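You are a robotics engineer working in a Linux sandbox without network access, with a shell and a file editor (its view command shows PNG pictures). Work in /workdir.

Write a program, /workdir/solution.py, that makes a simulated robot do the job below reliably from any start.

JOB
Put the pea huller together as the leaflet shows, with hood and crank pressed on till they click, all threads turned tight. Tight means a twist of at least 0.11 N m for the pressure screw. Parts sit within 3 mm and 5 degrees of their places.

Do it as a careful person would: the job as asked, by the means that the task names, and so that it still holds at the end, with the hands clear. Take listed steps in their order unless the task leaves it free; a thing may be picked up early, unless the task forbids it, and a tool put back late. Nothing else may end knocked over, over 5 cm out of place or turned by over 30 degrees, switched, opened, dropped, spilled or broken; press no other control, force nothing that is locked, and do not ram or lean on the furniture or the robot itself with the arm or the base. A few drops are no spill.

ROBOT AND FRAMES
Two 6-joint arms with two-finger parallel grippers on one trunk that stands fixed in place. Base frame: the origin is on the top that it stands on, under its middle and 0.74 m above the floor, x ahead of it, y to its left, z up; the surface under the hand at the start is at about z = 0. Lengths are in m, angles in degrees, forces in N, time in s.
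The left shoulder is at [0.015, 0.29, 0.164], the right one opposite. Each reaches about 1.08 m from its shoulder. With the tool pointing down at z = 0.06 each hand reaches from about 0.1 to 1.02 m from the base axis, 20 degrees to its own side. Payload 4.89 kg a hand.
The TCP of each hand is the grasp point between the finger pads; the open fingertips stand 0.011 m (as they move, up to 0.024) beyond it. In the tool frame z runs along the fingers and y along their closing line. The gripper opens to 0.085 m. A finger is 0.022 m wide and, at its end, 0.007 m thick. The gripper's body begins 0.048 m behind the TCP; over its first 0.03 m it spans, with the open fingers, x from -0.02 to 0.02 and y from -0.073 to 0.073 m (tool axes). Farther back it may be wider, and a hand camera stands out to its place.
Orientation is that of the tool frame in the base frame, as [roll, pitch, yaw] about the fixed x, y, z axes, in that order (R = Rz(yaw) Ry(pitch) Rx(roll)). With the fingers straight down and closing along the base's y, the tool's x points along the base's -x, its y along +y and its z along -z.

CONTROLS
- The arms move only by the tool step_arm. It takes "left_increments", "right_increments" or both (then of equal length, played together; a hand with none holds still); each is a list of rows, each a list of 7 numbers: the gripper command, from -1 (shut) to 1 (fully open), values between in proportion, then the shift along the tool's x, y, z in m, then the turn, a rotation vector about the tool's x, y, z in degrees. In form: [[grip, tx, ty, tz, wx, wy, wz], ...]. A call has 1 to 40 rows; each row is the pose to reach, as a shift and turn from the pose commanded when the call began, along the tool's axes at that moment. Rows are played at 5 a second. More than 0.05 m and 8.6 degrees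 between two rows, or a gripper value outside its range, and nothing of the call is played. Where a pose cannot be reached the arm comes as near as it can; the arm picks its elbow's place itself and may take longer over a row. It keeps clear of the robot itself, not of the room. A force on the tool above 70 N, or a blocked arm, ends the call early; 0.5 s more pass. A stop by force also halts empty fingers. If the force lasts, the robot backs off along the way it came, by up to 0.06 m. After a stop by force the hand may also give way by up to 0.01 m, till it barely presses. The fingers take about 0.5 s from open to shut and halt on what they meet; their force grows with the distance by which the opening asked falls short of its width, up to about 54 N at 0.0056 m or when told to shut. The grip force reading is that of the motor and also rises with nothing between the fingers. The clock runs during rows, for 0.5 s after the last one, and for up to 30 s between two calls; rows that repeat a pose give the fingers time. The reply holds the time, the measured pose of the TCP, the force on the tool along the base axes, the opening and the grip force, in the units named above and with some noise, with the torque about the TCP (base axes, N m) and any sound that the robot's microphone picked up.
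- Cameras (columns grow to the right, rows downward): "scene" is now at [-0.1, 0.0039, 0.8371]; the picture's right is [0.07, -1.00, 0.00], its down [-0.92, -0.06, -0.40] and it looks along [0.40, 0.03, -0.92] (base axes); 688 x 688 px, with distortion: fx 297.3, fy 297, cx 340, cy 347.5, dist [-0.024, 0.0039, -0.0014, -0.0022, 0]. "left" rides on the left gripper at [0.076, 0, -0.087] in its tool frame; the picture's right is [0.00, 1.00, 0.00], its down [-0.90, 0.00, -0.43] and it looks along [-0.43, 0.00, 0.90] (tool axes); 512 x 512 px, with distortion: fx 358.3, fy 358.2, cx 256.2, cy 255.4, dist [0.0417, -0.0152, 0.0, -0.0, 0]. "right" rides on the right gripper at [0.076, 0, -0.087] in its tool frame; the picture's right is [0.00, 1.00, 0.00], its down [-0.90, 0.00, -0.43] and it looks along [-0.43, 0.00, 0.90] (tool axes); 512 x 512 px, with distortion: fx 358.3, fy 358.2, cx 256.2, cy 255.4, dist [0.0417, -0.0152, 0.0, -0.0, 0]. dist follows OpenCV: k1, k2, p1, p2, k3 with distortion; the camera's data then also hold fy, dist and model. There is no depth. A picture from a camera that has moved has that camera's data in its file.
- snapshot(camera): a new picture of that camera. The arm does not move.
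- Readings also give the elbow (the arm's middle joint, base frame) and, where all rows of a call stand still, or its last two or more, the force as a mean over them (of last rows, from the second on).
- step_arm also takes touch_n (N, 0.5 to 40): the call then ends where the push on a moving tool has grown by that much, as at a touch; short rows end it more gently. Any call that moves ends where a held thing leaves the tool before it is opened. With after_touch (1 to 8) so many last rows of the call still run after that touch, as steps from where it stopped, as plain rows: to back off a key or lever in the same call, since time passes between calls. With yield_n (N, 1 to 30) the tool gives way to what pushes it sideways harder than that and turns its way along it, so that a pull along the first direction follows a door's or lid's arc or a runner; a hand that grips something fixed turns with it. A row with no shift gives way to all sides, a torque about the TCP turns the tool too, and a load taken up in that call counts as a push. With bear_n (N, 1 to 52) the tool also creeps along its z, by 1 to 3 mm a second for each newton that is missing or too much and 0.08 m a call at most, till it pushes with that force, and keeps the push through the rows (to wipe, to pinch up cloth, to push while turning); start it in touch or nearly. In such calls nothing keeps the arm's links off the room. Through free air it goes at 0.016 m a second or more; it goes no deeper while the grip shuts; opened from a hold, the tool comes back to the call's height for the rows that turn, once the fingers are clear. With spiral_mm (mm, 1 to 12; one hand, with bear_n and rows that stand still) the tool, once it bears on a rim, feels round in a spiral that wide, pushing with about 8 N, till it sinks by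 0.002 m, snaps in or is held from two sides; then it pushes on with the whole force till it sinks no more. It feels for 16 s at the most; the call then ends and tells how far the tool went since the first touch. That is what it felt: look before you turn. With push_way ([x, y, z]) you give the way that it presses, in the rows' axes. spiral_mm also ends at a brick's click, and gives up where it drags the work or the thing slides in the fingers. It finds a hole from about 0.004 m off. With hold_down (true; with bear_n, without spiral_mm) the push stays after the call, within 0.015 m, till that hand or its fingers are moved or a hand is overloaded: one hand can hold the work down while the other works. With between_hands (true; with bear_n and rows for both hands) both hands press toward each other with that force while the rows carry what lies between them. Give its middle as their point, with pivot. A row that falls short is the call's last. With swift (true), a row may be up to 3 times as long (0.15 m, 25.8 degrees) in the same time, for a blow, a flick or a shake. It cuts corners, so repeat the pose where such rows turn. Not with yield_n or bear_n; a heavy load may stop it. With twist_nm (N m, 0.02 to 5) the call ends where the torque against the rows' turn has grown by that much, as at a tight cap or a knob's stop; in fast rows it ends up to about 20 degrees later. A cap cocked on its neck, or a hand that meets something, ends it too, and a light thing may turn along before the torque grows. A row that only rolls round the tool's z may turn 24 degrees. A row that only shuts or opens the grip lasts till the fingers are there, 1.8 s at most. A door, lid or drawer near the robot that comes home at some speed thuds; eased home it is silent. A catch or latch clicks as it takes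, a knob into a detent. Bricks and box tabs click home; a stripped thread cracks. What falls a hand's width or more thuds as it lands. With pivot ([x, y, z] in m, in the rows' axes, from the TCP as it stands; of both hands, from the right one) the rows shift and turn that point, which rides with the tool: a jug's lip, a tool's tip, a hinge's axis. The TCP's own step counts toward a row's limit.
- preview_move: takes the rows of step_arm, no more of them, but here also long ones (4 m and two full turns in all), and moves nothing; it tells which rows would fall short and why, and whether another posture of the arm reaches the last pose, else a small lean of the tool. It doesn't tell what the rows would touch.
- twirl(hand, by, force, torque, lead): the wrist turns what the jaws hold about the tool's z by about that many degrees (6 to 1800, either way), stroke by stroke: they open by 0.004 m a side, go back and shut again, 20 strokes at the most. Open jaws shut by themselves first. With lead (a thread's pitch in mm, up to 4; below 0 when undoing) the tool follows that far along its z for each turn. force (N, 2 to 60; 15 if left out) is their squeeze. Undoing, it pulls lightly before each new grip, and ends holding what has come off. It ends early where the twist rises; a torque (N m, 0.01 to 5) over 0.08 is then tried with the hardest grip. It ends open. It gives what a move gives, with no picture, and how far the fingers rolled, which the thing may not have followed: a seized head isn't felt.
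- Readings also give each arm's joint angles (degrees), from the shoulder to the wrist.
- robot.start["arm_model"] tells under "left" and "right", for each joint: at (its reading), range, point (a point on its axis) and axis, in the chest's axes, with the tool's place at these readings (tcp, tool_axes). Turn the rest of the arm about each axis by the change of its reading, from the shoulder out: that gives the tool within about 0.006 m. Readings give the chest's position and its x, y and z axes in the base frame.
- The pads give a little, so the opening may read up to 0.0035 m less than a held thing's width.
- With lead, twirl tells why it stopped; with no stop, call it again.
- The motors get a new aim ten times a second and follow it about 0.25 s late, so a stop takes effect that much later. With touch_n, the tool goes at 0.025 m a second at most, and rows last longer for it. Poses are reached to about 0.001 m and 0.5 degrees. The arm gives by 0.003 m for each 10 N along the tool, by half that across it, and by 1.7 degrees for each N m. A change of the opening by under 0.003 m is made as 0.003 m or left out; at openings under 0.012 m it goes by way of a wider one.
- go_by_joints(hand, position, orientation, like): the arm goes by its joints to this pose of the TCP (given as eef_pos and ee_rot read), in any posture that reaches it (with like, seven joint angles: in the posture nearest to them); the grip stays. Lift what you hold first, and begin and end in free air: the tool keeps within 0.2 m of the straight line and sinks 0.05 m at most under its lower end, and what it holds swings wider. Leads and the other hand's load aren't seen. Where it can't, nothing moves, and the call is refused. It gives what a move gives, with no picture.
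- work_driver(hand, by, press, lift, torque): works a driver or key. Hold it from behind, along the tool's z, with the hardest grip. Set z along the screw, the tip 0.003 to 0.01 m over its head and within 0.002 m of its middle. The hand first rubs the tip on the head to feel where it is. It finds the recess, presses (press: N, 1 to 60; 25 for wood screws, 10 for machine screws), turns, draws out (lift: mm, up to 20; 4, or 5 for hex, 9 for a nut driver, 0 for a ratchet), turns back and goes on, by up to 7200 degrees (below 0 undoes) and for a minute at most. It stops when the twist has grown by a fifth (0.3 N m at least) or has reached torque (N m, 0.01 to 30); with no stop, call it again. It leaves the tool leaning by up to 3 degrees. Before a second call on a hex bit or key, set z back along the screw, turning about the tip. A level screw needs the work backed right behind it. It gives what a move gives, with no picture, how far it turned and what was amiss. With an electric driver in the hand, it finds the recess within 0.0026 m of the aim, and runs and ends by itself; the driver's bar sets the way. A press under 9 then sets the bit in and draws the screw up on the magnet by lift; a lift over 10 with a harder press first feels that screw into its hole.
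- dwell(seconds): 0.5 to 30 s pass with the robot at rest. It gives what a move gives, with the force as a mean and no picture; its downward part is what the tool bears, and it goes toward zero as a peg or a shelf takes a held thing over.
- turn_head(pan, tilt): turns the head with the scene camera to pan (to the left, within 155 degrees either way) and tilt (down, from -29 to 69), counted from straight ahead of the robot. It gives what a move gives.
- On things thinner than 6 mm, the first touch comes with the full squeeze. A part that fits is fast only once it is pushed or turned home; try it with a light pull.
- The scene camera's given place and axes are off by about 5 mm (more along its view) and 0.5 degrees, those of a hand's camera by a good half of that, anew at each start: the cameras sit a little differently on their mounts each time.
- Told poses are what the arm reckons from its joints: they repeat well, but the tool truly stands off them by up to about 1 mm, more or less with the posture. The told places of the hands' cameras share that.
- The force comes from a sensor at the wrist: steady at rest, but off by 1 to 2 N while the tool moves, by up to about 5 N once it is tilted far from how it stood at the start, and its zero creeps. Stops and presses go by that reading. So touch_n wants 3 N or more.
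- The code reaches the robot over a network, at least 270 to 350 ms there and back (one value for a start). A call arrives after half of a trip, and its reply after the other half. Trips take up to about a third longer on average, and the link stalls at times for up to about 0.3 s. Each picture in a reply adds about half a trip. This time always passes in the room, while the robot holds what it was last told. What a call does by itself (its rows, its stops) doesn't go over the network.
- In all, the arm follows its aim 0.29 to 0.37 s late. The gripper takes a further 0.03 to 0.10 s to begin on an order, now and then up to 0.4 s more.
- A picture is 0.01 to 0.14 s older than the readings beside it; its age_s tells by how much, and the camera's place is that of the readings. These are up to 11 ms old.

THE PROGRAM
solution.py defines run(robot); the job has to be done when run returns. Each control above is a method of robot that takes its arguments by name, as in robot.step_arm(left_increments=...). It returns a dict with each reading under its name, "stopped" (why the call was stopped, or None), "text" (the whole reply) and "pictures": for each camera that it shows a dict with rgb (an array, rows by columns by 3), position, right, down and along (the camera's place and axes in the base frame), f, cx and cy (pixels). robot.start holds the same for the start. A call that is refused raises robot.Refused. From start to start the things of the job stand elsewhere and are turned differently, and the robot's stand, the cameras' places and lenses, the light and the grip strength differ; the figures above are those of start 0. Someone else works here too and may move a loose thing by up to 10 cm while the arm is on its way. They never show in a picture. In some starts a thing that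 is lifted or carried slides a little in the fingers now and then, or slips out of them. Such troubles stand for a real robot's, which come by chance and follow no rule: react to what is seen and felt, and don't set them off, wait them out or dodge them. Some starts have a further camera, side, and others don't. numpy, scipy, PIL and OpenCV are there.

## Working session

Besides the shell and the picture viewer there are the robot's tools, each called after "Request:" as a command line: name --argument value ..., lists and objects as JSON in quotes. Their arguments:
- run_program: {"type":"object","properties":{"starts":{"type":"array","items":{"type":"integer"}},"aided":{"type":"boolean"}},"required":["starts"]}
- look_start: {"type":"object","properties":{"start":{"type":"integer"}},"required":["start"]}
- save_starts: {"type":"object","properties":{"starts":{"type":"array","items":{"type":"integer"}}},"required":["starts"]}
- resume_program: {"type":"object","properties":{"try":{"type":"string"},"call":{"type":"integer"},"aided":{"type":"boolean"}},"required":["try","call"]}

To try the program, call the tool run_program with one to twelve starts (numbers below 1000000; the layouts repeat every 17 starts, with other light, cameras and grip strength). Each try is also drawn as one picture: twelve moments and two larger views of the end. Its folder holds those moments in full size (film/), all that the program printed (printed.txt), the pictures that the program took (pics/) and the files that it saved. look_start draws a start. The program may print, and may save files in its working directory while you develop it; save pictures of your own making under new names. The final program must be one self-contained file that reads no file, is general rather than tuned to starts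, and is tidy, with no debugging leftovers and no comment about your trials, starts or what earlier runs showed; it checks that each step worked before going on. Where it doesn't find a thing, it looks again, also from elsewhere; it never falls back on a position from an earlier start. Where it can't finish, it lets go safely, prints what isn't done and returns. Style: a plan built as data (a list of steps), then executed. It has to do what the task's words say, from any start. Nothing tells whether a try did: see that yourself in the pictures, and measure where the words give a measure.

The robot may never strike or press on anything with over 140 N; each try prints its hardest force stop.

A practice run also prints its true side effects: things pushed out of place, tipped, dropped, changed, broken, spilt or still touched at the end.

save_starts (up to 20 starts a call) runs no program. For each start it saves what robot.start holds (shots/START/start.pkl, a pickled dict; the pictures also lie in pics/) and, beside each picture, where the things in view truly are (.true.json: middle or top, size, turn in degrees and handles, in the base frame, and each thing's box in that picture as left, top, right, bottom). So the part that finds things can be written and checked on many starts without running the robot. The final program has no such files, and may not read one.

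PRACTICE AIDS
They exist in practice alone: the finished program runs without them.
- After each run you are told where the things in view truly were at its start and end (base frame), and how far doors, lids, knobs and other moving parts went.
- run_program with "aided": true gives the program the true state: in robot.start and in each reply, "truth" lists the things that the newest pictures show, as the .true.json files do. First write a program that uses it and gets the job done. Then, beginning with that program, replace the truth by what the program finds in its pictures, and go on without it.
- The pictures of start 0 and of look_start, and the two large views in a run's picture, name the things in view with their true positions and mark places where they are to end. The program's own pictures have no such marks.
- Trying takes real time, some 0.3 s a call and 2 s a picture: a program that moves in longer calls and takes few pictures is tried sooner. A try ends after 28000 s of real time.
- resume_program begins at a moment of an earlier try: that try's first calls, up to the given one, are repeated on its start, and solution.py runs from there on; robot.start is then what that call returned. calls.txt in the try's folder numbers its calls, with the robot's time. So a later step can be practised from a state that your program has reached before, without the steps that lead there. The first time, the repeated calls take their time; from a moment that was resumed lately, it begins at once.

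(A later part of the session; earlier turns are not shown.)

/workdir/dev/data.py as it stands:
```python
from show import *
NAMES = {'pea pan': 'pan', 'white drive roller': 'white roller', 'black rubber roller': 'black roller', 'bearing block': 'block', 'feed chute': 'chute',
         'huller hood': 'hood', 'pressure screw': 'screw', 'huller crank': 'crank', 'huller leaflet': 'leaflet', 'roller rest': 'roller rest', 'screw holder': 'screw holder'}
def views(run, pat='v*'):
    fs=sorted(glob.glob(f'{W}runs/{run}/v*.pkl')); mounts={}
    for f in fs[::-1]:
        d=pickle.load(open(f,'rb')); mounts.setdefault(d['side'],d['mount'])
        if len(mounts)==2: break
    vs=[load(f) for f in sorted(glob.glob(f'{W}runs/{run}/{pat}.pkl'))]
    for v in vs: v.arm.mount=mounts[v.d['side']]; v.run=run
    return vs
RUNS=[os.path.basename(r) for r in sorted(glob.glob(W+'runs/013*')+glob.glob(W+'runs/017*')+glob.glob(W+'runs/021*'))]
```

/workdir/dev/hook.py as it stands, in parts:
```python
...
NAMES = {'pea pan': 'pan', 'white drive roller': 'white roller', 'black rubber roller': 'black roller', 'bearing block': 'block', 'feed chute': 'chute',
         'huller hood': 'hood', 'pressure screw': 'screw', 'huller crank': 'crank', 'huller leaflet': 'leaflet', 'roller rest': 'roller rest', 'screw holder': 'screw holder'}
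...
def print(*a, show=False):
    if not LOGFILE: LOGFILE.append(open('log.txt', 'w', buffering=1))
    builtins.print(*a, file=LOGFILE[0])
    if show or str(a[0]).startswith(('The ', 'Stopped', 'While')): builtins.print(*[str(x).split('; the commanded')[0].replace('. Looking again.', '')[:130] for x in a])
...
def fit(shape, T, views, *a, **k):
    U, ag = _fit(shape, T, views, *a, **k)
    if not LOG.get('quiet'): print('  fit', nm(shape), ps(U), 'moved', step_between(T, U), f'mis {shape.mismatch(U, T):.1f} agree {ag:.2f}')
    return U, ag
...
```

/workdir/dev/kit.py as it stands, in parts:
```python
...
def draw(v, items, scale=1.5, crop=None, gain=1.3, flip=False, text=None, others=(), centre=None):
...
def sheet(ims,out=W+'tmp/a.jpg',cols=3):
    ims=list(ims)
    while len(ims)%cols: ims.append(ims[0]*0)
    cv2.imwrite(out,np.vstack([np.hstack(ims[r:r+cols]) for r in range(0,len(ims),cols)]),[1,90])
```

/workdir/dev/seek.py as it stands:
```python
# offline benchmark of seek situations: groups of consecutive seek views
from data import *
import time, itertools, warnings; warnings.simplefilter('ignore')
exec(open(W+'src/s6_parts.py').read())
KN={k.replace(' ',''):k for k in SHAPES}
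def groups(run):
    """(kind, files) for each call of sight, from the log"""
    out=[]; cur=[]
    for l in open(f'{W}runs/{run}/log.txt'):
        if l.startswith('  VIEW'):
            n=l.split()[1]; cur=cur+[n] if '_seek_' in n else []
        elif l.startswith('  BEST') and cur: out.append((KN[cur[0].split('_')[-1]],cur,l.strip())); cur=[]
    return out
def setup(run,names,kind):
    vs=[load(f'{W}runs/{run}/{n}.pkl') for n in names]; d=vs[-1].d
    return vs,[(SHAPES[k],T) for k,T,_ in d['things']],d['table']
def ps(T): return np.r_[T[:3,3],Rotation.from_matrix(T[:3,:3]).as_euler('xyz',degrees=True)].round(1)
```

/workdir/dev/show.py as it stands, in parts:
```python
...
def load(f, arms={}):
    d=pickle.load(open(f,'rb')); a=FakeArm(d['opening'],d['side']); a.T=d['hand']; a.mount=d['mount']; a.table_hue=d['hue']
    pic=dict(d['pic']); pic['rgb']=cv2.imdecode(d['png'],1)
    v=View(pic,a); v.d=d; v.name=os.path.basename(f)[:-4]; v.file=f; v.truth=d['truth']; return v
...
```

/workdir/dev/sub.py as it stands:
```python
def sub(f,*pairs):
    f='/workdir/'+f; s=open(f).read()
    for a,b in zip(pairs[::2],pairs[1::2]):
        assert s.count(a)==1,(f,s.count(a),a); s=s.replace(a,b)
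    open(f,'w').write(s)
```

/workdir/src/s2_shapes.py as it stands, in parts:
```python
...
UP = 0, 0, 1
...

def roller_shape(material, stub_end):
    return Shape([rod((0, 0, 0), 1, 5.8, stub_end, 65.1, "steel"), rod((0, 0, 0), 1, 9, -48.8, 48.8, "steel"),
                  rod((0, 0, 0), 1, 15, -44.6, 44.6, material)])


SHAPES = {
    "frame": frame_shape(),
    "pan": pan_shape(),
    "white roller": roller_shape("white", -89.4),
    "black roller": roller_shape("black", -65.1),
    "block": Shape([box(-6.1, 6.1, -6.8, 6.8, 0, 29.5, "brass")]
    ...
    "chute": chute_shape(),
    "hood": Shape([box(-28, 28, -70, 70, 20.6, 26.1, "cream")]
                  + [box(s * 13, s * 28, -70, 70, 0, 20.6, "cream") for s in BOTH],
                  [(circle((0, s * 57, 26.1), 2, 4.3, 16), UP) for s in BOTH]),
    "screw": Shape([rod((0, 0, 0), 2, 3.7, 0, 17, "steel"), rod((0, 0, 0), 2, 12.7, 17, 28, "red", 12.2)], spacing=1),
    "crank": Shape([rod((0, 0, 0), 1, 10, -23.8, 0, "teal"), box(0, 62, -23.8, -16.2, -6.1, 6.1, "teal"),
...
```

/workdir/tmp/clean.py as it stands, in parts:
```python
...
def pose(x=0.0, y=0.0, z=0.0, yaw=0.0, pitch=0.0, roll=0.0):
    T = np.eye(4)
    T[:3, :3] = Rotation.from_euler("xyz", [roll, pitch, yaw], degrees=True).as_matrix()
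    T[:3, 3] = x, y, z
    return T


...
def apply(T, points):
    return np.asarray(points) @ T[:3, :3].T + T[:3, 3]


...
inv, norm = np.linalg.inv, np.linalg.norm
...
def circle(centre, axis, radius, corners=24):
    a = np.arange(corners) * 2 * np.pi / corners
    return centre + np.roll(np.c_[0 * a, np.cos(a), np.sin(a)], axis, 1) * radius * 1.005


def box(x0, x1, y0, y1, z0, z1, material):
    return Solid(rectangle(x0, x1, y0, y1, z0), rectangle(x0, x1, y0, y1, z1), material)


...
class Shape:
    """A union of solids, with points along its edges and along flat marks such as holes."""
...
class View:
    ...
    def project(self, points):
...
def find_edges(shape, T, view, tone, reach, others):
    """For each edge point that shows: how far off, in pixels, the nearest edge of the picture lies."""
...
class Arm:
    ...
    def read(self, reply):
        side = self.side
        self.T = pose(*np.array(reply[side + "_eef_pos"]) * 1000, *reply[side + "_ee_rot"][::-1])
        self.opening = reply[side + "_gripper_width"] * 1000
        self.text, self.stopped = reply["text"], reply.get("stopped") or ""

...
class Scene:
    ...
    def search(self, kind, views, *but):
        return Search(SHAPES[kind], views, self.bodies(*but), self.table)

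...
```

Request:
run_program --starts '[0,9,3,5,7,11]' --aided true

```text
start 0: the program ran to its end; ended at 1667 s after 748 calls; force stops 0; side effects: ps feed was dropped, not set down; ps hood was dropped, not set down; ps upper was dropped, not set down; ps bearing was dropped, not set down; picture: runs/024_start0/film.png
truly, at the start (base frame, m): pea pan middle [0.246, 0.16, 0.018], turned -86.0 degrees; white drive roller middle [0.299, -0.25, 0.023], turned 70.0 degrees; black rubber roller middle [0.364, -0.243, 0.023], turned 11.0 degrees; bearing block middle [0.213, -0.363, 0.015], turned 111.0 degrees; bearing block middle [0.428, -0.282, 0.015], turned -21.0 degrees; feed chute middle [0.262, 0.349, 0.019], turned 98.0 degrees; huller hood middle [0.392, 0.342, 0.013], turned 86.0 degrees; pressure screw middle [0.441, -0.356, 0.014], turned 170.0 degrees; huller crank middle [0.159, -0.176, 0.01], turned 15.0 degrees; huller leaflet middle [0.56, 0.096, 0.133], turned -89.0 degrees; roller rest middle [0.332, -0.24, 0.007], turned -94.0 degrees; screw holder middle [0.315, -0.365, 0.009], turned 0.0 degrees
truly, at the end (base frame, m): pea pan middle [0.204, 0.0, 0.026], turned -90.0 degrees; white drive roller middle [0.29, -0.013, 0.08], turned 180.0 degrees; black rubber roller middle [0.29, 0.0, 0.11], turned 0.0 degrees; bearing block middle [0.29, -0.057, 0.131], turned -90.0 degrees; feed chute middle [0.235, 0.0, 0.086], turned -90.0 degrees; huller hood middle [0.29, 0.0, 0.141], turned -90.0 degrees; pressure screw middle [0.081, -0.276, 0.014], turned -21.0 degrees; pressure screw middle [0.698, -0.365, 0.014], turned -32.0 degrees; huller crank middle [0.159, -0.176, 0.01], turned 15.0 degrees
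  DROP black roller [ 365. -243.  201.]
The block: it does not lie where it was seen
  DROP block [ 449. -220.  201.]
  DROP block [ 213. -364.  140.]
  DROP chute [268. 309. 223.]
  DROP hood [388. 331. 205.]
  DROP screw [ 406. -289.  224.]
The screw: no grip reaches it
The screw: no grip reaches it
The screw: no grip reaches it
The screw: no grip reaches it
The screw: no grip reaches it
The screw: no grip reaches it
The screw: no grip reaches it
The screw: no grip reaches it
The screw: no grip reaches it
The screw: no grip reaches it
The screw: no grip reaches it
Stopped: the screw could not be fitted. Not done: screw, screw, crank.

start 9: the program ran to its end; ended at 1869 s after 865 calls; force stops 0; side effects: ps screw on the floor; ps feed was dropped, not set down; ps upper was dropped, not set down; ps bearing was dropped, not set down; ps pan was dropped, not set down; picture: runs/024_start9/film.png
truly, at the start (base frame, m): pea pan middle [0.297, 0.325, 0.018], turned 93.0 degrees; white drive roller middle [0.284, -0.078, 0.023], turned 74.0 degrees; black rubber roller middle [0.348, -0.066, 0.023], turned 15.0 degrees; bearing block middle [0.143, -0.087, 0.015], turned 25.0 degrees; bearing block middle [0.203, -0.088, 0.015], turned 134.0 degrees; huller hood middle [0.331, 0.47, 0.013], turned -80.0 degrees; pressure screw middle [0.381, -0.241, 0.014], turned -169.0 degrees; pressure screw middle [0.053, -0.252, 0.014], turned -164.0 degrees; huller crank middle [0.105, -0.002, 0.01], turned 5.0 degrees; huller leaflet middle [0.522, 0.229, 0.133], turned -89.0 degrees; roller rest middle [0.316, -0.066, 0.007], turned -90.0 degrees
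truly, at the end (base frame, m): pea pan middle [0.153, 0.15, 0.026], turned -90.0 degrees; white drive roller middle [0.24, 0.139, 0.08], turned 180.0 degrees; feed chute middle [0.185, 0.15, 0.086], turned -90.0 degrees; huller hood middle [0.24, 0.15, 0.141], turned 90.0 degrees; pressure screw middle [0.053, -0.252, 0.014], turned -164.0 degrees; huller crank middle [0.105, -0.002, 0.01], turned 5.0 degrees
The pan: it may lie another way round
  DROP pan [307. 259. 211.]
The pan: it does not lie where it was seen
  DROP white roller [284. -66. 133.]
  DROP black roller [315.  33. 201.]
The black roller: it slipped out of the fingers
The block: it slipped out of the fingers
  DROP block [154. -51. 215.]
The block: it slipped out of the fingers
  SLID block 1.2
  DROP chute [329.  23. 218.]
The hood: it slipped out of the fingers
  DROP screw [315. -71. 224.]
The screw: no grip reaches it
The screw: no grip reaches it
Stopped: the screw was not found. Not done: screw, screw, crank.

start 3: the program ran to its end; ended at 2291 s after 1193 calls; force stops 1, the hardest at 70 N; side effects: ps lower was dropped, not set down; ps bearing was dropped, not set down; ps hood was dropped, not set down; ps upper was dropped, not set down; ps bearing was dropped, not set down; picture: runs/024_start3/film.png
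truly, at the start (base frame, m): pea pan middle [0.125, 0.176, 0.018], turned 167.0 degrees; white drive roller middle [0.288, -0.239, 0.023], turned 68.0 degrees; black rubber roller middle [0.353, -0.234, 0.023], turned 9.0 degrees; bearing block middle [0.116, -0.077, 0.015], turned 162.0 degrees; bearing block middle [0.221, -0.26, 0.015], turned -19.0 degrees; feed chute middle [0.274, 0.214, 0.019], turned -4.0 degrees; huller hood middle [0.434, 0.352, 0.013], turned 38.0 degrees; pressure screw middle [0.46, -0.174, 0.014], turned 159.0 degrees; pressure screw middle [0.343, -0.428, 0.014], turned 7.0 degrees; huller crank middle [0.144, -0.164, 0.01], turned -9.0 degrees; huller leaflet middle [0.617, 0.003, 0.133], turned -96.0 degrees; screw holder middle [0.315, -0.365, 0.009], turned 0.0 degrees
truly, at the end (base frame, m): pea pan middle [0.203, 0.0, 0.026], turned -90.0 degrees; white drive roller middle [0.29, -0.011, 0.08], turned -180.0 degrees; black rubber roller middle [0.29, 0.0, 0.11], turned -180.0 degrees; bearing block middle [0.29, -0.057, 0.131], turned 90.0 degrees; bearing block middle [0.29, 0.057, 0.131], turned -90.0 degrees; feed chute middle [0.235, 0.0, 0.086], turned -90.0 degrees; huller hood middle [0.388, 0.149, 0.013], turned -59.0 degrees; pressure screw middle [0.46, -0.174, 0.014], turned 159.0 degrees; pressure screw middle [0.343, -0.428, 0.014], turned 7.0 degrees; huller crank middle [0.144, -0.164, 0.01], turned -9.0 degrees
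The pan: it may lie another way round
  DROP white roller [ 306. -152.  201.]
  DROP black roller [ 352. -236.  167.]
  DROP block [191. -58. 210.]
  SLID block 3.7
  SLID block 2.5
  DROP block [ 220. -261.  215.]
  DROP hood [380. 199. 206.]
The hood: it did not go into its place
  SLID hood 2.0
The hood: it did not go into its place
The hood: it did not go into its place
The hood: it slipped out of the fingers
The hood: the left arm was stopped: stopped in row 2 (left hand): the force on the tool passed its limit at 70 N (the readings are
The hood: it did not go into its place
The hood: it slipped out of the fingers
The hood: it did not go into its place
The hood: it did not go into its place
The hood: it slipped out of the fingers
The hood: it slipped out of the fingers
Stopped: the hood could not be fitted. Not done: hood, screw, screw, crank.

start 5: the program ran to its end; ended at 1078 s after 372 calls; force stops 0; side effects: none; picture: runs/024_start5/film.png
truly, at the start (base frame, m): pea pan middle [0.286, 0.11, 0.018], turned 28.0 degrees; white drive roller middle [0.3, -0.348, 0.023], turned 71.0 degrees; black rubber roller middle [0.364, -0.34, 0.023], turned 12.0 degrees; bearing block middle [0.466, -0.29, 0.015], turned -3.0 degrees; bearing block middle [0.23, -0.367, 0.015], turned 135.0 degrees; feed chute middle [0.089, 0.168, 0.019], turned -75.0 degrees; huller hood middle [0.354, 0.242, 0.013], turned 5.0 degrees; pressure screw middle [0.352, -0.217, 0.014], turned 24.0 degrees; pressure screw middle [0.083, -0.066, 0.014], turned 60.0 degrees; huller crank middle [0.216, -0.255, 0.01], turned 0.0 degrees; huller leaflet middle [0.577, 0.005, 0.133], turned -86.0 degrees; roller rest middle [0.332, -0.338, 0.007], turned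 -93.0 degrees; screw holder middle [0.315, -0.465, 0.009], turned 0.0 degrees
truly, at the end (base frame, m): pea pan middle [0.202, -0.1, 0.026], turned -90.0 degrees; white drive roller middle [0.335, -0.334, 0.023], turned 177.0 degrees; black rubber roller middle [0.366, -0.34, 0.023], turned -4.0 degrees; bearing block middle [0.466, -0.29, 0.015], turned -3.0 degrees; bearing block middle [0.23, -0.367, 0.015], turned 135.0 degrees; feed chute middle [0.089, 0.168, 0.019], turned -75.0 degrees; huller hood middle [0.354, 0.242, 0.013], turned 5.0 degrees; pressure screw middle [0.352, -0.217, 0.014], turned 24.0 degrees; pressure screw middle [0.083, -0.066, 0.014], turned 60.0 degrees; huller crank middle [0.216, -0.255, 0.01], turned 0.0 degrees
The pan: it may lie another way round
  DROP white roller [ 300. -336.  202.]
The white roller: no grip reaches it
The white roller: no grip reaches it
The white roller: no grip reaches it
The white roller: no grip reaches it
The white roller: no grip reaches it
The white roller: no grip reaches it
The white roller: no grip reaches it
The white roller: no grip reaches it
The white roller: no grip reaches it
The white roller: no grip reaches it
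The white roller: no grip reaches it
Stopped: the white roller could not be fitted. Not done: white roller, black roller, block, block, chute, hood, screw, screw, cran

start 7: the program ran to its end; ended at 2140 s after 865 calls; force stops 0; side effects: ps hood was dropped, not set down; ps bearing was dropped, not set down; ps bearing was dropped, not set down; ps pan was dropped, not set down; picture: runs/024_start7/film.png
truly, at the start (base frame, m): pea pan middle [0.391, 0.165, 0.018], turned 20.0 degrees; white drive roller middle [0.301, -0.237, 0.023], turned 77.0 degrees; black rubber roller middle [0.364, -0.222, 0.023], turned 18.0 degrees; bearing block middle [0.354, -0.104, 0.015], turned 55.0 degrees; bearing block middle [0.113, -0.062, 0.015], turned -2.0 degrees; feed chute middle [0.167, 0.296, 0.019], turned -76.0 degrees; huller hood middle [0.355, 0.372, 0.013], turned -85.0 degrees; pressure screw middle [0.433, -0.445, 0.014], turned 131.0 degrees; huller crank middle [0.169, -0.14, 0.01], turned 10.0 degrees; huller leaflet middle [0.603, 0.097, 0.133], turned -92.0 degrees; roller rest middle [0.332, -0.224, 0.007], turned -87.0 degrees; screw holder middle [0.315, -0.365, 0.009], turned 0.0 degrees
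truly, at the end (base frame, m): pea pan middle [0.202, 0.0, 0.026], turned -90.0 degrees; white drive roller middle [0.29, -0.011, 0.08], turned 0.0 degrees; black rubber roller middle [0.29, 0.001, 0.11], turned 0.0 degrees; bearing block middle [0.29, -0.057, 0.131], turned 90.0 degrees; feed chute middle [0.235, 0.0, 0.086], turned -90.0 degrees; huller hood middle [0.29, 0.0, 0.141], turned 90.0 degrees; pressure screw middle [0.505, -0.532, 0.014], turned -54.0 degrees; pressure screw middle [0.266, -0.424, 0.014], turned 40.0 degrees; huller crank middle [0.169, -0.14, 0.01], turned 10.0 degrees
The pan: it may lie another way round
  DROP pan [345.  66. 211.]
The pan: it may lie another way round
  DROP white roller [ 300. -226.  132.]
  DROP block [333. -86. 208.]
  DROP block [185.   1. 214.]
  DROP hood [366. 145. 205.]
  DROP screw [ 433. -446.  185.]
The screw: no grip reaches it
The screw: no grip reaches it
The screw: no grip reaches it
The screw: no grip reaches it
The screw: no grip reaches it
The screw: no grip reaches it
The screw: no grip reaches it
The screw: no grip reaches it
The screw: no grip reaches it
The screw: no grip reaches it
The screw: no grip reaches it
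Stopped: the screw could not be fitted. Not done: screw, screw, crank.

start 11: the program ran to its end; ended at 1264 s after 465 calls; force stops 0; side effects: none; picture: runs/024_start11/film.png
truly, at the start (base frame, m): pea pan middle [0.188, 0.253, 0.018], turned 64.0 degrees; white drive roller middle [0.246, -0.185, 0.023], turned 71.0 degrees; black rubber roller middle [0.31, -0.176, 0.023], turned 13.0 degrees; bearing block middle [0.356, -0.317, 0.015], turned 111.0 degrees; bearing block middle [0.048, -0.225, 0.015], turned 86.0 degrees; feed chute middle [0.033, 0.131, 0.019], turned -68.0 degrees; huller hood middle [0.344, 0.449, 0.013], turned -14.0 degrees; pressure screw middle [0.346, -0.37, 0.014], turned 128.0 degrees; pressure screw middle [0.424, -0.206, 0.014], turned -88.0 degrees; huller crank middle [0.092, -0.139, 0.01], turned -1.0 degrees; huller leaflet middle [0.539, 0.07, 0.133], turned -97.0 degrees; roller rest middle [0.278, -0.175, 0.007], turned -93.0 degrees
truly, at the end (base frame, m): pea pan middle [0.153, 0.05, 0.026], turned -90.0 degrees; white drive roller middle [0.281, -0.186, 0.023], turned -3.0 degrees; black rubber roller middle [0.312, -0.177, 0.023], turned 177.0 degrees; bearing block middle [0.356, -0.317, 0.015], turned 111.0 degrees; bearing block middle [0.048, -0.225, 0.015], turned 86.0 degrees; feed chute middle [0.033, 0.131, 0.019], turned -68.0 degrees; huller hood middle [0.344, 0.449, 0.013], turned -14.0 degrees; pressure screw middle [0.346, -0.37, 0.014], turned 128.0 degrees; pressure screw middle [0.424, -0.206, 0.014], turned -88.0 degrees; huller crank middle [0.092, -0.139, 0.01], turned -1.0 degrees
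The pan: it may lie another way round
  DROP pan [234. 230. 174.]
The pan: it does not lie where it was seen
  DROP white roller [ 246. -172.  202.]
The white roller: no grip reaches it
The white roller: no grip reaches it
The white roller: no grip reaches it
The white roller: no grip reaches it
The white roller: no grip reaches it
The white roller: no grip reaches it
The white roller: no grip reaches it
The white roller: no grip reaches it
The white roller: no grip reaches it
The white roller: no grip reaches it
The white roller: no grip reaches it
Stopped: the white roller could not be fitted. Not done: white roller, black roller, block, block, chute, hood, screw, screw, cran
```

```bash
cd /workdir && ls runs | tail -7 && for r in 9 3 5 7 11; do grep -m1 -B2 "pan: it may lie" runs/024_start$r/log.txt | cut -c1-200 | head -2; grep -m1 "BEST pan" runs/024_start$r/log.txt | cut -c1-200; done
```

```text
023_start9
024_start0
024_start11
024_start3
024_start5
024_start7
024_start9
  fit pan [ 275.9  324.7    0.     0.    -0.  -176.5] moved [ 1.3 -0.2 -0.  -0.  -0.   0.1] mis 1.3 agree 0.70
  BEST pan [ 277.4  325.8   35.5 -180.     0.     3.3] a0.96 c0.90 s0.23 d0.00 | next [ 275.9  324.7    0.     0.    -0.  -176.5] a0.70 c0.86 s0.24 d-0.10
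  BEST pan [ 277.2  324.6    0.     0.    -0.  -176.5] a0.73 c0.78 s2.34 d0.00 | next [277.7 325.4   0.    0.   -0.    3.9] a0.68 c0.62 s1.96 d0.00
  fit pan [ 120.6  156.4   -0.     0.    -0.  -102.9] moved [-0.3  0.   0.   0.  -0.   0.2] mis 0.4 agree 0.67
  BEST pan [ 120.   157.9   35.5  180.     0.  -102.7] a0.89 c0.85 s0.21 d0.00 | next [120.1 157.9  35.5 180.    0.   77.2] a0.90 c0.86 s0.20 d0.00
  BEST pan [ 120.5  156.1   -0.    -0.    -0.  -103.1] a0.79 c0.78 s2.23 d0.00 | next [120.5 156.1  -0.    0.    0.   77. ] a0.73 c0.61 s1.75 d0.00
  fit pan [277.6 126.9   0.   -0.   -0.  117.5] moved [ 1.1 -0.5  0.  -0.  -0.  -0. ] mis 1.2 agree 0.68
  BEST pan [278.4 125.7  35.5 180.    0.  117.6] a0.93 c0.80 s0.20 d0.00 | next [ 278.4  125.7   35.5 -180.     0.   -62.4] a0.98 c0.78 s0.18 d0.00
  BEST pan [277.6 125.7   0.    0.    0.  117.5] a0.86 c0.73 s1.88 d0.00 | next [277.3 126.1   0.   -0.   -0.  -62.3] a0.75 c0.62 s1.52 d0.00
  fit pan [384.6 183.2   0.   -0.   -0.  109.6] moved [ 0.8  0.1  0.  -0.  -0.  -0. ] mis 0.9 agree 0.77
  BEST pan [ 385.7  181.8   35.5 -180.    -0.   110.1] a0.95 c0.90 s0.23 d0.00 | next [385.6 181.8  35.5 180.   -0.  -69.9] a0.98 c0.87 s0.21 d0.00
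  BEST pan [385.  182.5   0.   -0.   -0.  109.7] a0.80 c0.84 s2.16 d0.00 | next [ 386.9  187.6    0.     0.    -0.  -160.5] a0.64 c0.82 s1.87 d0.00
  fit pan [170.7 261.5   0.    0.    0.  153.7] moved [-0.   0.6 -0.   0.   0.   0. ] mis 0.6 agree 0.64
  BEST pan [171.7 261.7  35.5 180.    0.  154. ] a0.88 c0.86 s0.22 d0.00 | next [ 171.7  261.7   35.5 -180.     0.   -26.2] a0.96 c0.83 s0.20 d0.00
  BEST pan [171.  262.    0.   -0.    0.  153.7] a0.86 c0.79 s2.12 d0.00 | next [171.  262.    0.    0.   -0.  -26.4] a0.82 c0.71 s1.78 d0.00
```

```bash
cd /workdir && for r in 0 9 7 5 11; do echo == $r; awk '/DROP (screw|white)/{s=""} {s=s"\n"$0} END{print s}' runs/024_start$r/log.txt | grep "DROP\|BEST\|VIEW.*\[" | head -7 | cut -c1-190; done
```

```text
== 0
  DROP screw [ 406. -289.  224.]
  VIEW v118_seek_screw [ 698. -365.   14.] y-32 t180
  VIEW v119_seek_screw [ 698. -365.   14.] y-32 t180
  BEST screw [ 677.2 -355.8   43.9  179.6    0.7  123.4] aloft a0.86 c0.96 s0.19 d0.10 | next [ 680.  -357.4   41.9  179.     0.6  113.2] aloft a0.86 c0.96 s0.19 d0.10
  VIEW v120_seek_screw [ 698. -365.   14.] y-32 t180
  VIEW v121_seek_screw [ 698. -365.   14.] y-32 t180
  VIEW v122_seek_screw [ 698. -365.   14.] y-32 t180
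== 9
  DROP screw [315. -71. 224.]
  VIEW v159_seek_screw [ 479. -765. -727.] y-98 t90 [  53. -252.   14.] y-164 t0
  VIEW v160_seek_screw [ 479. -765. -727.] y-98 t90 [  53. -252.   14.] y-164 t0
  BEST screw [429.1  59.3   2.4 -95.4   0.3 -93.5] aloft a0.54 c0.06 s0.00 d0.60 | next [430.6  57.2   7.9 -96.4   1.2 -96. ] aloft a0.47 c0.06 s0.00 d0.60
  VIEW v161_seek_screw [ 479. -765. -727.] y-98 t90 [  53. -252.   14.] y-164 t0
  VIEW v162_seek_screw [ 479. -765. -727.] y-98 t90 [  53. -252.   14.] y-164 t0
  VIEW v163_seek_screw [ 479. -765. -727.] y-98 t90 [  53. -252.   14.] y-164 t0
== 7
  DROP screw [ 433. -446.  185.]
  VIEW v136_seek_screw [ 505. -532.   14.] y-54 t180 [ 266. -424.   14.] y40 t0
  VIEW v137_seek_screw [ 505. -532.   14.] y-54 t180 [ 266. -424.   14.] y40 t0
  BEST screw [ 505.6 -531.9   28.  -180.     0.   -75.7] a0.87 c0.86 s0.42 d0.00 | next [ 523.  -530.9    3.3    0.    62.  -170.8] a0.69 c0.42 s0.22 d0.00
  VIEW v138_seek_screw [ 505. -532.   14.] y-54 t180
  VIEW v139_seek_screw [ 505. -532.   14.] y-54 t180
  VIEW v140_seek_screw [ 505. -532.   14.] y-54 t180
== 5
  DROP white roller [ 300. -336.  202.]
  VIEW v037_seek_whiteroller [ 335. -334.   23.] y177 t90
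  VIEW v038_seek_whiteroller [ 335. -334.   23.] y177 t90
  BEST white roller [ 336.1 -321.9   23.1    0.    -0.    -3.3] a0.84 c0.74 s0.45 d0.00 | next [ 336.  -322.    23.1    0.     0.   176.4] a0.78 c0.58 s0.35 d0.00
  VIEW v039_seek_whiteroller [ 335. -334.   23.] y177 t90
  VIEW v040_seek_whiteroller [ 335. -334.   23.] y177 t90
  VIEW v041_seek_whiteroller [ 335. -334.   23.] y177 t90
== 11
  DROP white roller [ 246. -172.  202.]
  VIEW v053_seek_whiteroller [ 281. -186.   23.] y-3 t90
  VIEW v054_seek_whiteroller [ 281. -186.   23.] y-3 t90
  BEST white roller [ 281.5 -173.    23.1    0.     0.    -2.7] a0.89 c0.76 s0.44 d0.00 | next [ 282.  -173.6   22.7    4.    62.9    2.1] aloft a0.74 c0.76 s0.42 d0.10
  VIEW v055_seek_whiteroller [ 281. -186.   23.] y-3 t90
  VIEW v056_seek_whiteroller [ 281. -186.   23.] y-3 t90
  VIEW v057_seek_whiteroller [ 281. -186.   23.] y-3 t90
```

```bash
cd /workdir && python3 - <<'E'
import glob,re
for r in sorted(glob.glob('runs/0[12]*')):
    try: L=open(r+'/log.txt').read().split('\n')
    except: continue
    for i,l in enumerate(L):
        if l.startswith('The ') and 'slipped' in l:
            j=max(k for k in range(i) if L[k].startswith('[') and 'preview' not in L[k])
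            b=next((x for x in L[i:i+90] if 'BEST' in x),'')
            m=re.search(r'(n\d+) (\{.*\})? ?(\[[^]]*\])',L[j]); st=re.search(r'stopped in row \d+',L[j])
            print(r[5:],l.split(':')[0][4:],m.group(1),m.group(2) or '',m.group(3),st.group(0)[11:] if st else '','->',re.search(r'\[[^]]*\]( aloft)?',b).group(0) if b else '')
E
```

```text
022_start15 pan n16  [279.3 126.  209.9] row 9 -> [ 339.9  221.2   40.7 -178.5   -3.5  -98.8] aloft
022_start9 block n12  [215.5 -44.4 209.5] row 6 -> [ 198.9 -143.3   10.4   90.     0.   -78.2]
022_start9 block n20  [ 188.4 -145.   161.4] row 4 -> [ 184.8 -176.2   10.4   90.    -0.   -95.3]
023_start15 hood n11  [ 98.4 222.6 175.5] row 4 -> [ 95.1 220.2  -0.   -0.    0.  150.4]
023_start16 chute n17  [124.9 230.5 222.7] row 6 -> [108.4 261.2  -0.    0.   -0.   16.6]
023_start9 pan n20  [204.  178.4 210.9] row 20 -> [271.7 385.4  35.5 180.    0.  -47.1]
024_start3 hood n4 {'touch_n': 15} [431.1 316.   49. ] row 4 -> [431.8 316.8  -0.   -0.    0.   88.1]
024_start3 hood n18  [366.3  91.  206.9] row 14 -> [383.2 144.6  -0.   -0.    0.   39.1]
024_start3 hood n11  [381.6 139.2 204.8] row 5 -> [383.8 146.5   0.   -0.   -0.   34.4]
024_start3 hood n10  [382.3 146.7 202.8] row 5 -> 
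024_start9 black roller n20  [ 357.5 -376.9  189.7] row 4 -> [ 362.7 -378.    15.1    0.    -0.  -120.8]
024_start9 block n4 {'touch_n': 15} [203.4 -87.9  64.3] row 4 -> [204.1 -87.   -0.   -0.   -0.   44. ]
024_start9 block n20  [163.4 -96.8 209.1] row 6 -> [169.6 -97.7   3.3  -0.   31.8 -73.3] aloft
024_start9 hood n18  [345.2 384.4 205.5] row 12 -> [329.6 410.9   0.   -0.   -0.  -20.4]
```

```bash
cd /workdir && awk '/DROP hood/{p=1} p' runs/024_start3/log.txt | grep -v "preview\|^>>" | sed 's/stopped in row \([0-9]*\) (\(left\|right\) hand):/stop\1/' | grep -v "VIEW.*seek" | cut -c1-160 | sed -n '12,62p'; grep -h "fit block\|fit black\|fit chute" runs/024_start3/log.txt | tail -1
```

```text
[533] 1060s l n10  [400.7 286.  152.3] [ 180.    15.  -134.8] F[0.4 0.8 1. ] w85.2/0
[536] 1066s l n20  [429.8 355.4 200.1] [180.   10.6 103.1] F[-0.2  0.   1.4] w85.2/0
[537] 1068s l n4  [432.5 363.  152.6] [179.9  15.   90.1] F[0.2 0.5 1.5] w85.2/0
[540] 1073s l n20  [449.9 322.5 201. ] [ 179.8    0.2 -147.2] F[-0.6  0.6  0.9] w85.2/0
[541] 1078s l n17  [464.6 285.9 152.5] [-179.8   14.9  -45.1] F[-0.7  0.1  1.2] w85.2/0
  fit hood [289.7  -0.8 128.   -0.    0.    0.2] moved [-0. -0.  0. -0.  0.  0.] mis 0.0 agree 0.00
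  BEST hood [433.2 318.1  -0.   -0.   -0.   86.5] a0.86 c0.58 s0.54 d0.00 | next [433.2 318.1  26.1 180.    0.   86.5] a0.72 c0.62 s0.59 d0.00
  CHOICE left w 56 cost 0.0 spread 18 tilts [0. 0.] to [ 289.7   -0.8  128.     0.    -0.  -179.8]
[545] 1089s l n20  [438.2 313.2 200.1] [-179.9    1.2 -163.5] F[0.8 0.  0.6] w85.2/0
[546] 1091s l n5  [433.1 318.2 137.9] [-179.9   -0.1  176.7] F[0.  0.7 0.8] w85.2/0
  VIEW v121_pick_hood
  fit hood [432.  317.8  -0.    0.    0.  -93.6] moved [ 0.3 -1.2  0.   0.   0.  -0.1] mis 1.2 agree 0.83
[548] 1093s l n3  [432.  318.4  73.2] [-179.9    0.2  176.2] F[-0.3  0.   1.5] w85.2/0
  VIEW v122_pick_hood
  fit hood [431.3 318.   -0.    0.    0.  -93.6] moved [-0.1 -0.7  0.   0.   0.   0. ] mis 0.7 agree 0.75
[550] 1095s l n2  [431.2 318.2  66.5] [-179.9    0.2  176.2] F[0.5 0.3 1.2] w74.4/0
[551] 1098s l n8 {'touch_n': 8} [431.8 318.1  27.7] [-179.9    0.2  176.2] F[0.1 0.6 0.9] w74.4/0
[552] 1100s l n3  [431.7 318.   27.9] [-179.9    0.2  176.5] F[-3.4 -0.9  9. ] w56.1/56
  VIEW v123_sag_hood [432. 319.  13.] y-4 t180
  fit hood [431.3 318.   -1.3   0.1  -0.1 -93.4] moved [ 0.   0.  -1.3 -0.  -0.  -0. ] mis 1.3 agree 0.45
  SAG hood 1.27
[554] 1103s l n4 {'touch_n': 15} [431.3 318.2  52.5] [-179.9    0.1  176.6] F[ 0.5  0.2 -1.9] w56.1/56
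[555] 1107s l n18  [290.3  -1.9 181.5] [-179.9   -0.1   89.9] F[-0.4  0.3 -0.5] w56.1/57
  VIEW v124_sag_hood [291.  -2. 167.] y-90 t180
  fit hood [290.3  -1.3 152.4  -0.3  -0.  179.9] moved [ 0.   0.  -1.2 -0.  -0.  -0. ] mis 1.2 agree 0.42
  SAG hood 1.24
[557] 1109s l n2  [290.4  -1.6 181.5] [-179.9   -0.1   90. ] F[-0.4  0.3 -0.7] w56.1/56
[558] 1110s l n2  [289.4  -1.3 181.7] [-179.8    0.4   90.5] F[-0.2  0.9 -0.8] w56.1/56
[559] 1112s l n2  [289.4  -1.3 181.8] [-179.9    0.4   90.5] F[-0.2  0.7 -0.8] w56.1/56
[560] 1114s l n10 {'touch_n': 8} [290.6  -1.6 174.1] [-179.9    0.4   89.9] F[0.1 0.7 0.3] w56.1/56 stop6 TOUCH
[561] 1115s l n8 {'touch_n': 8} [290.2  -1.3 173.7] [-180.     0.4   89.9] F[0.2 1.  1. ] w56.1/56 stop3 TOUCH
[562] 1117s l n2  [288.9  -1.3 182. ] [-180.    -0.1   90.4] F[ 0.3  1.2 -1.9] w56.1/56
  VIEW v125_sag_hood [289.  -2. 167.] y-90 t179
  fit hood [ 289.    -0.7  152.9   -0.3    0.1 -179.6] moved [ 0.   0.  -1.2 -0.  -0.  -0. ] mis 1.2 agree 0.44
  SAG hood 1.17
[564] 1118s l n2  [291.2  -1.3 181.8] [-180.    -0.1   90.4] F[ 0.   0.5 -1.1] w56.1/56
[565] 1120s l n10 {'touch_n': 8} [291.8  -1.2 174.1] [179.9   0.3  90.4] F[0.5 0.1 0.5] w56.1/56 stop6 TOUCH
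[566] 1122s l n8 {'touch_n': 8} [290.8  -1.6 173.8] [179.9   0.3  90.4] F[ 0.4  0.7 -0.2] w56.1/56 stop3 TOUCH
[567] 1123s l n7 {'touch_n': 8} [291.1  -1.5 174. ] [179.8   0.3  90.4] F[0.7 0.3 0.6] w56.1/56 stop3 TOUCH
[568] 1125s l n2  [291.   -1.3 181.9] [-179.7   -0.2   89.9] F[ 0.2  0.6 -1.5] w56.1/56
  VIEW v126_sag_hood [291.  -2. 167.] y-90 t179
  fit hood [290.9  -0.7 152.8  -0.3  -0.2 179.9] moved [ 0.   0.  -1.2 -0.  -0.  -0. ] mis 1.2 agree 0.42
  SAG hood 1.19
[570] 1126s l n2  [288.5  -1.4 182. ] [-179.7   -0.2   89.9] F[ 0.3  0.7 -1.4] w56.1/56
[571] 1128s l n2  [288.6  -1.4 181.9] [-179.7   -0.2   89.9] F[ 0.6  0.7 -1.6] w56.1/56
[572] 1129s l n2  [288.1  -0.8 181.4] [179.8   0.3  90.4] F[-0.3  0.6 -1.3] w56.1/56
[573] 1131s l n10 {'touch_n': 8} [289.2  -1.3 174.2] [179.8   0.3  90.4] F[ 0.4  0.4 -1. ] w56.1/56 stop6 TOUCH
[574] 1133s l n8 {'touch_n': 8} [288.8  -1.4 174.2] [179.8   0.4  90.4] F[0.5 0.8 0.2] w56.1/56 stop3 TOUCH
[575] 1134s l n2  [288.4  -1.2 181.6] [-179.8   -0.1   89.9] F[-0.1  0.8 -1.5] w56.1/56
  VIEW v127_sag_hood [289.  -2. 167.] y-90 t179
  fit hood [288.3  -0.6 152.5  -0.3  -0.2 179.9] moved [ 0.   0.  -1.2 -0.  -0.  -0. ] mis 1.2 agree 0.43
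  fit chute [256.5  -0.1  68.8   0.2  -3.9   0.3] moved [ 0.8  0.8  1.1  0.2 -0.7  0.1] mis 1.4 agree 0.86
```

```bash
cd /workdir/dev && cat >> seek.py <<'E'
def edgesdraw(sh,v,T,scale=2.6,size=(520,400),gain=1.0,dots=True,others=()):
    e=find_edges(sh,T,v,v.tone,2,others); img=draw(v,[],scale,gain=gain)
    uv=v.project(e.points)
    for p,o,c in zip((uv+.5)*scale-.5,e.offset,e.contrast) if dots else (): cv2.circle(img,(int(p[0]*8),int(p[1]*8)),7,(0,200,0) if abs(o)<1.2 and c>0.04 else (0,0,255),-1,cv2.LINE_AA,3)
    c=v.project(apply(T,sh.centre)[None])[0].clip(0,511)*scale
    return np.ascontiguousarray(cv2.getRectSubPix(img,size,(float(int(c[0]))+.5,float(int(c[1]))+.5))[::-1,::-1])
E
cat > tmp1.py <<'E'
from seek import *
sh=SHAPES['hood']
g=[g for g in groups('024_start3') if g[0]=='hood'][1]
vs,bodies,table=setup('024_start3',g[1],'hood'); T,a=fit(sh,pose(433.2,318.1,26.1,86.5,0,180),vs); print(ps(T),a)
sheet([edgesdraw(sh,v,T,2.0,dots=d) for d in (0,1) for v in vs])
E
python3 tmp1.py; grep -A12 "VIEW.*sag_whiteroller" ../runs/023_start2/log.txt | grep "^\[" | cut -c1-120 | head -3;  grep -B3 -m1 "VIEW.*sag_whiteroller" ../runs/023_start2/log.txt | grep "^\[" | cut -c1-120
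```

```text
[433.2 318.1  26.1 180.    0.   86.5] 0.7174455604280161
[114] 226s l n4 {'touch_n': 15} [ 307.  -255.9   63.7] [-179.9   -0.1   80.1] F[ 0.5  0.1 -2.6] w30.0/48
[115] 229s l n11  [290.  -49.1 164.5] [-179.9   -0.1   90. ] F[ 0.3 -0.5 -1.9] w30.0/49
[117] 231s l n2  [289.9 -50.3 163.5] [-179.9    0.    90. ] F[ 0.4 -0.3 -1.6] w30.0/49
[111] 221s l n8 {'touch_n': 8} [ 307.1 -256.4   39.3] [-179.9   -0.1   80. ] F[ 0.  -0.3  0.3] w48.3/0
[112] 223s l n3  [ 307.2 -256.4   39.4] [-179.9   -0.1   80.1] F[-0.4  0.1 -0.1] w30.0/49
```

View /workdir/tmp/a.jpg

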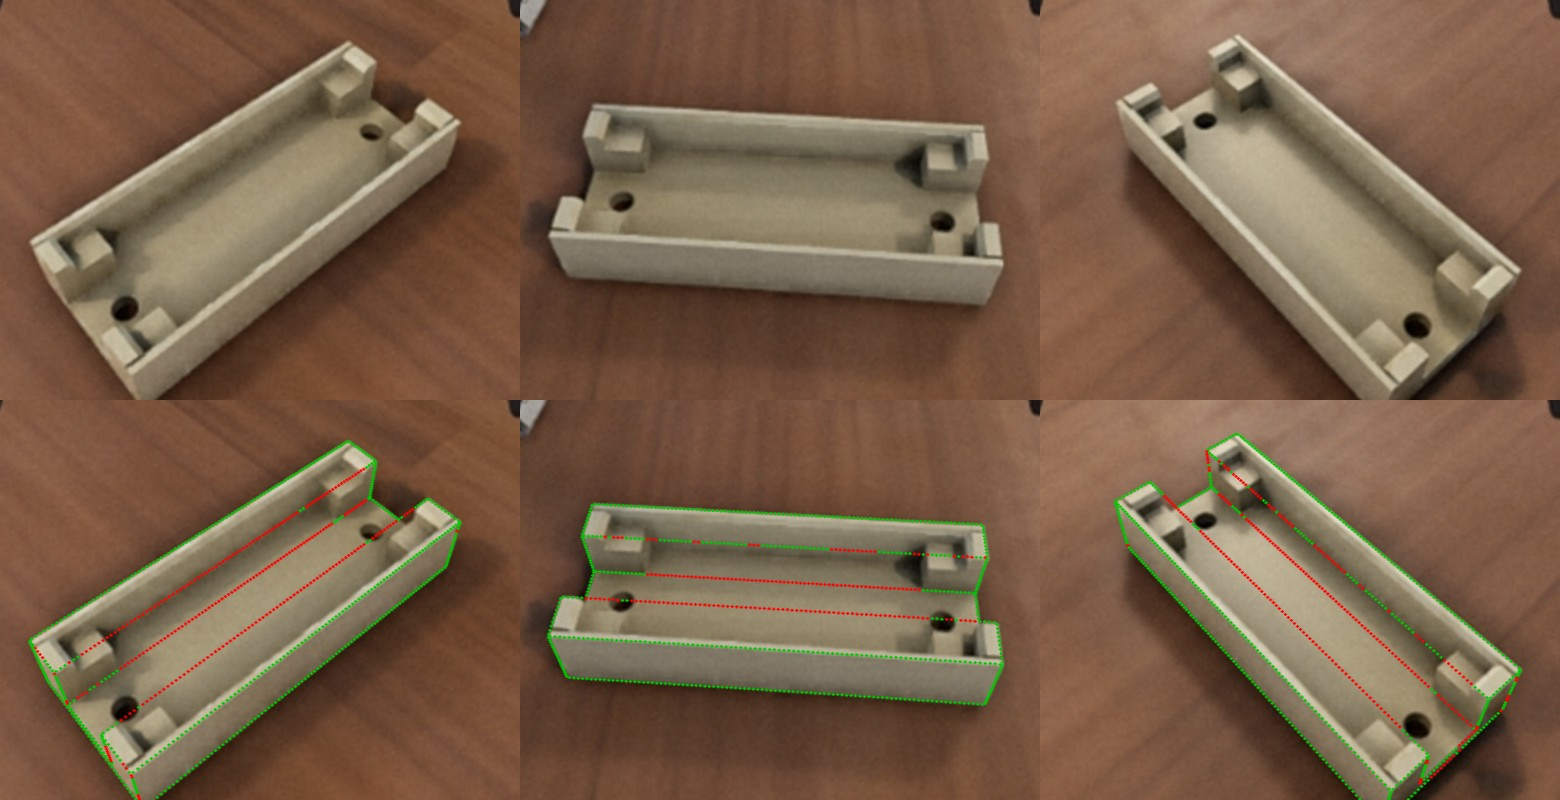

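```bash
cd /workdir/dev && python3 - <<'E'
from sub import sub
sub('src/s2_shapes.py', '''    "hood": Shape([box(-28, 28, -70, 70, 20.6, 26.1, "cream")]
                  + [box(s * 13, s * 28, -70, 70, 0, 20.6, "cream") for s in BOTH],
                  [(circle((0, s * 57, 26.1), 2, 4.3, 16), UP) for s in BOTH]),
''', '''    "hood": hood_shape(),
''', '''def roller_shape(''', '''def hood_shape():
    solids, marks = [box(-28, 28, -70, 70, 20.6, 26.1, "cream")], []
    for s in BOTH:
        solids += [box(s * 25, s * 28, -70, 70, 0, 20.6, "cream")]
        solids += [box(s * 13, s * 25, t * near, t * far, z, 20.6, "cream")
                   for t in BOTH for near, far, z in ((64, 70, 0), (51, 64, 7.8))]
        marks += [(circle((0, s * 57, z), 2, 4.3, 16), (0, 0, way)) for z, way in ((26.1, 1), (20.6, -1))]
    return Shape(solids, marks)


def roller_shape(''')
E
cat > tmp1.py <<'E'
from seek import *
sh=SHAPES['hood']
g=[g for g in groups('024_start3') if g[0]=='hood'][1]
vs,bodies,table=setup('024_start3',g[1],'hood'); T,a=fit(sh,pose(433.2,318.1,26.1,86.5,0,180),vs); print(ps(T),a)
ims=[edgesdraw(sh,v,T,2.0,(390,330)) for v in vs]
import re
for r in sorted(glob.glob(W+'runs/024*')):
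    r=os.path.basename(r)
    for k,n,l in groups(r):
        if len(n)!=3 or k not in('block','chute','screw','pan'): continue
        v=load(f'{W}runs/{r}/{n[0]}.pkl'); p=np.array(re.search(r'\[([^]]*)\]',l).group(1).split(),float); T=pose(*p[:3],*p[:2:-1])
        ts=[t for t in v.truth if NAMES[t['name']]==k]
        if not ts: continue
        t=min(ts,key=lambda t:norm(np.array(t['centre'])*1000-apply(T,SHAPES[k].centre)))
        if t['tilt']>8:
            print(r,n[0],t['centre'],t['tilt'],t['yaw'],l[5:95])
            if len(ims)<16 and (k!='screw' or len(ims)%4==0): ims.append(edgesdraw(SHAPES[k],v,T,4.5 if k in('block','screw') else 2,(390,330)))
sheet(ims,cols=4)
E
python3 tmp1.py | awk '!s[$1 $3 $4]++'
```

```text
[433.2 318.1  26.1 180.   -0.   86.5] 0.8290129749172105
024_start0 v052_seek_block [0.467, -0.297, 0.011] 90 -21.0 block [ 454.1 -292.8   10.4   90.    -0.    69. ] a0.84 c0.91 s0.75 d0.00 | next [ 484.5 -
024_start0 v060_seek_block [0.419, -0.284, 0.011] 90 64.0 block [ 407.  -278.6   11.    26.    90.     0. ] a0.90 c0.89 s0.74 d0.00 | next [ 433.7 -
024_start0 v120_seek_screw [0.698, -0.365, 0.014] 180 -32.0 screw [ 698.5 -366.6   28.  -180.     0.  -178.3] a0.76 c0.88 s0.70 d0.00 | next [ 715.  -
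024_start3 v068_seek_block [0.337, -0.117, 0.011] 90 169.0 block [ 351.4 -120.6   10.4   90.     0.  -101.5] a0.82 c0.95 s0.76 d0.00 | next [ 351.4 -
024_start3 v090_seek_block [0.328, -0.29, 0.019] 90 -72.0 block [ 340.7 -295.8   18.8  -90.6   -0.6   69.8] aloft a0.84 c0.94 s0.86 d0.10 | next [ 3
024_start7 v078_seek_block [0.338, -0.123, 0.011] 90 6.0 block [ 336.3 -108.1   11.    84.9   90.     0. ] a0.97 c0.93 s0.66 d0.00 | next [ 338.9 -
024_start7 v096_seek_block [0.232, 0.006, 0.023] 90 6.0 block [246.3   4.6  22.2 -89.5   0.6  83. ] aloft a0.87 c0.93 s0.81 d0.10 | next [ 246.2  
024_start7 v138_seek_screw [0.505, -0.532, 0.014] 180 -54.0 screw [ 505.6 -532.1   28.   180.    -0.   133.7] a0.70 c0.77 s0.63 d0.00 | next [ 505.7 -
024_start9 v107_seek_block [0.159, -0.076, 0.011] 90 12.0 block [156.4 -61.   10.1 131.7  89.8  53.9] aloft a0.93 c0.92 s0.74 d0.10 | next [ 162.6  
024_start9 v115_seek_block [0.171, -0.106, 0.015] 32 18.0 block [169.7 -97.8   2.9   0.9  32.2 -72.4] aloft a0.81 c0.87 s0.71 d0.10 | next [ 174.2 -
```

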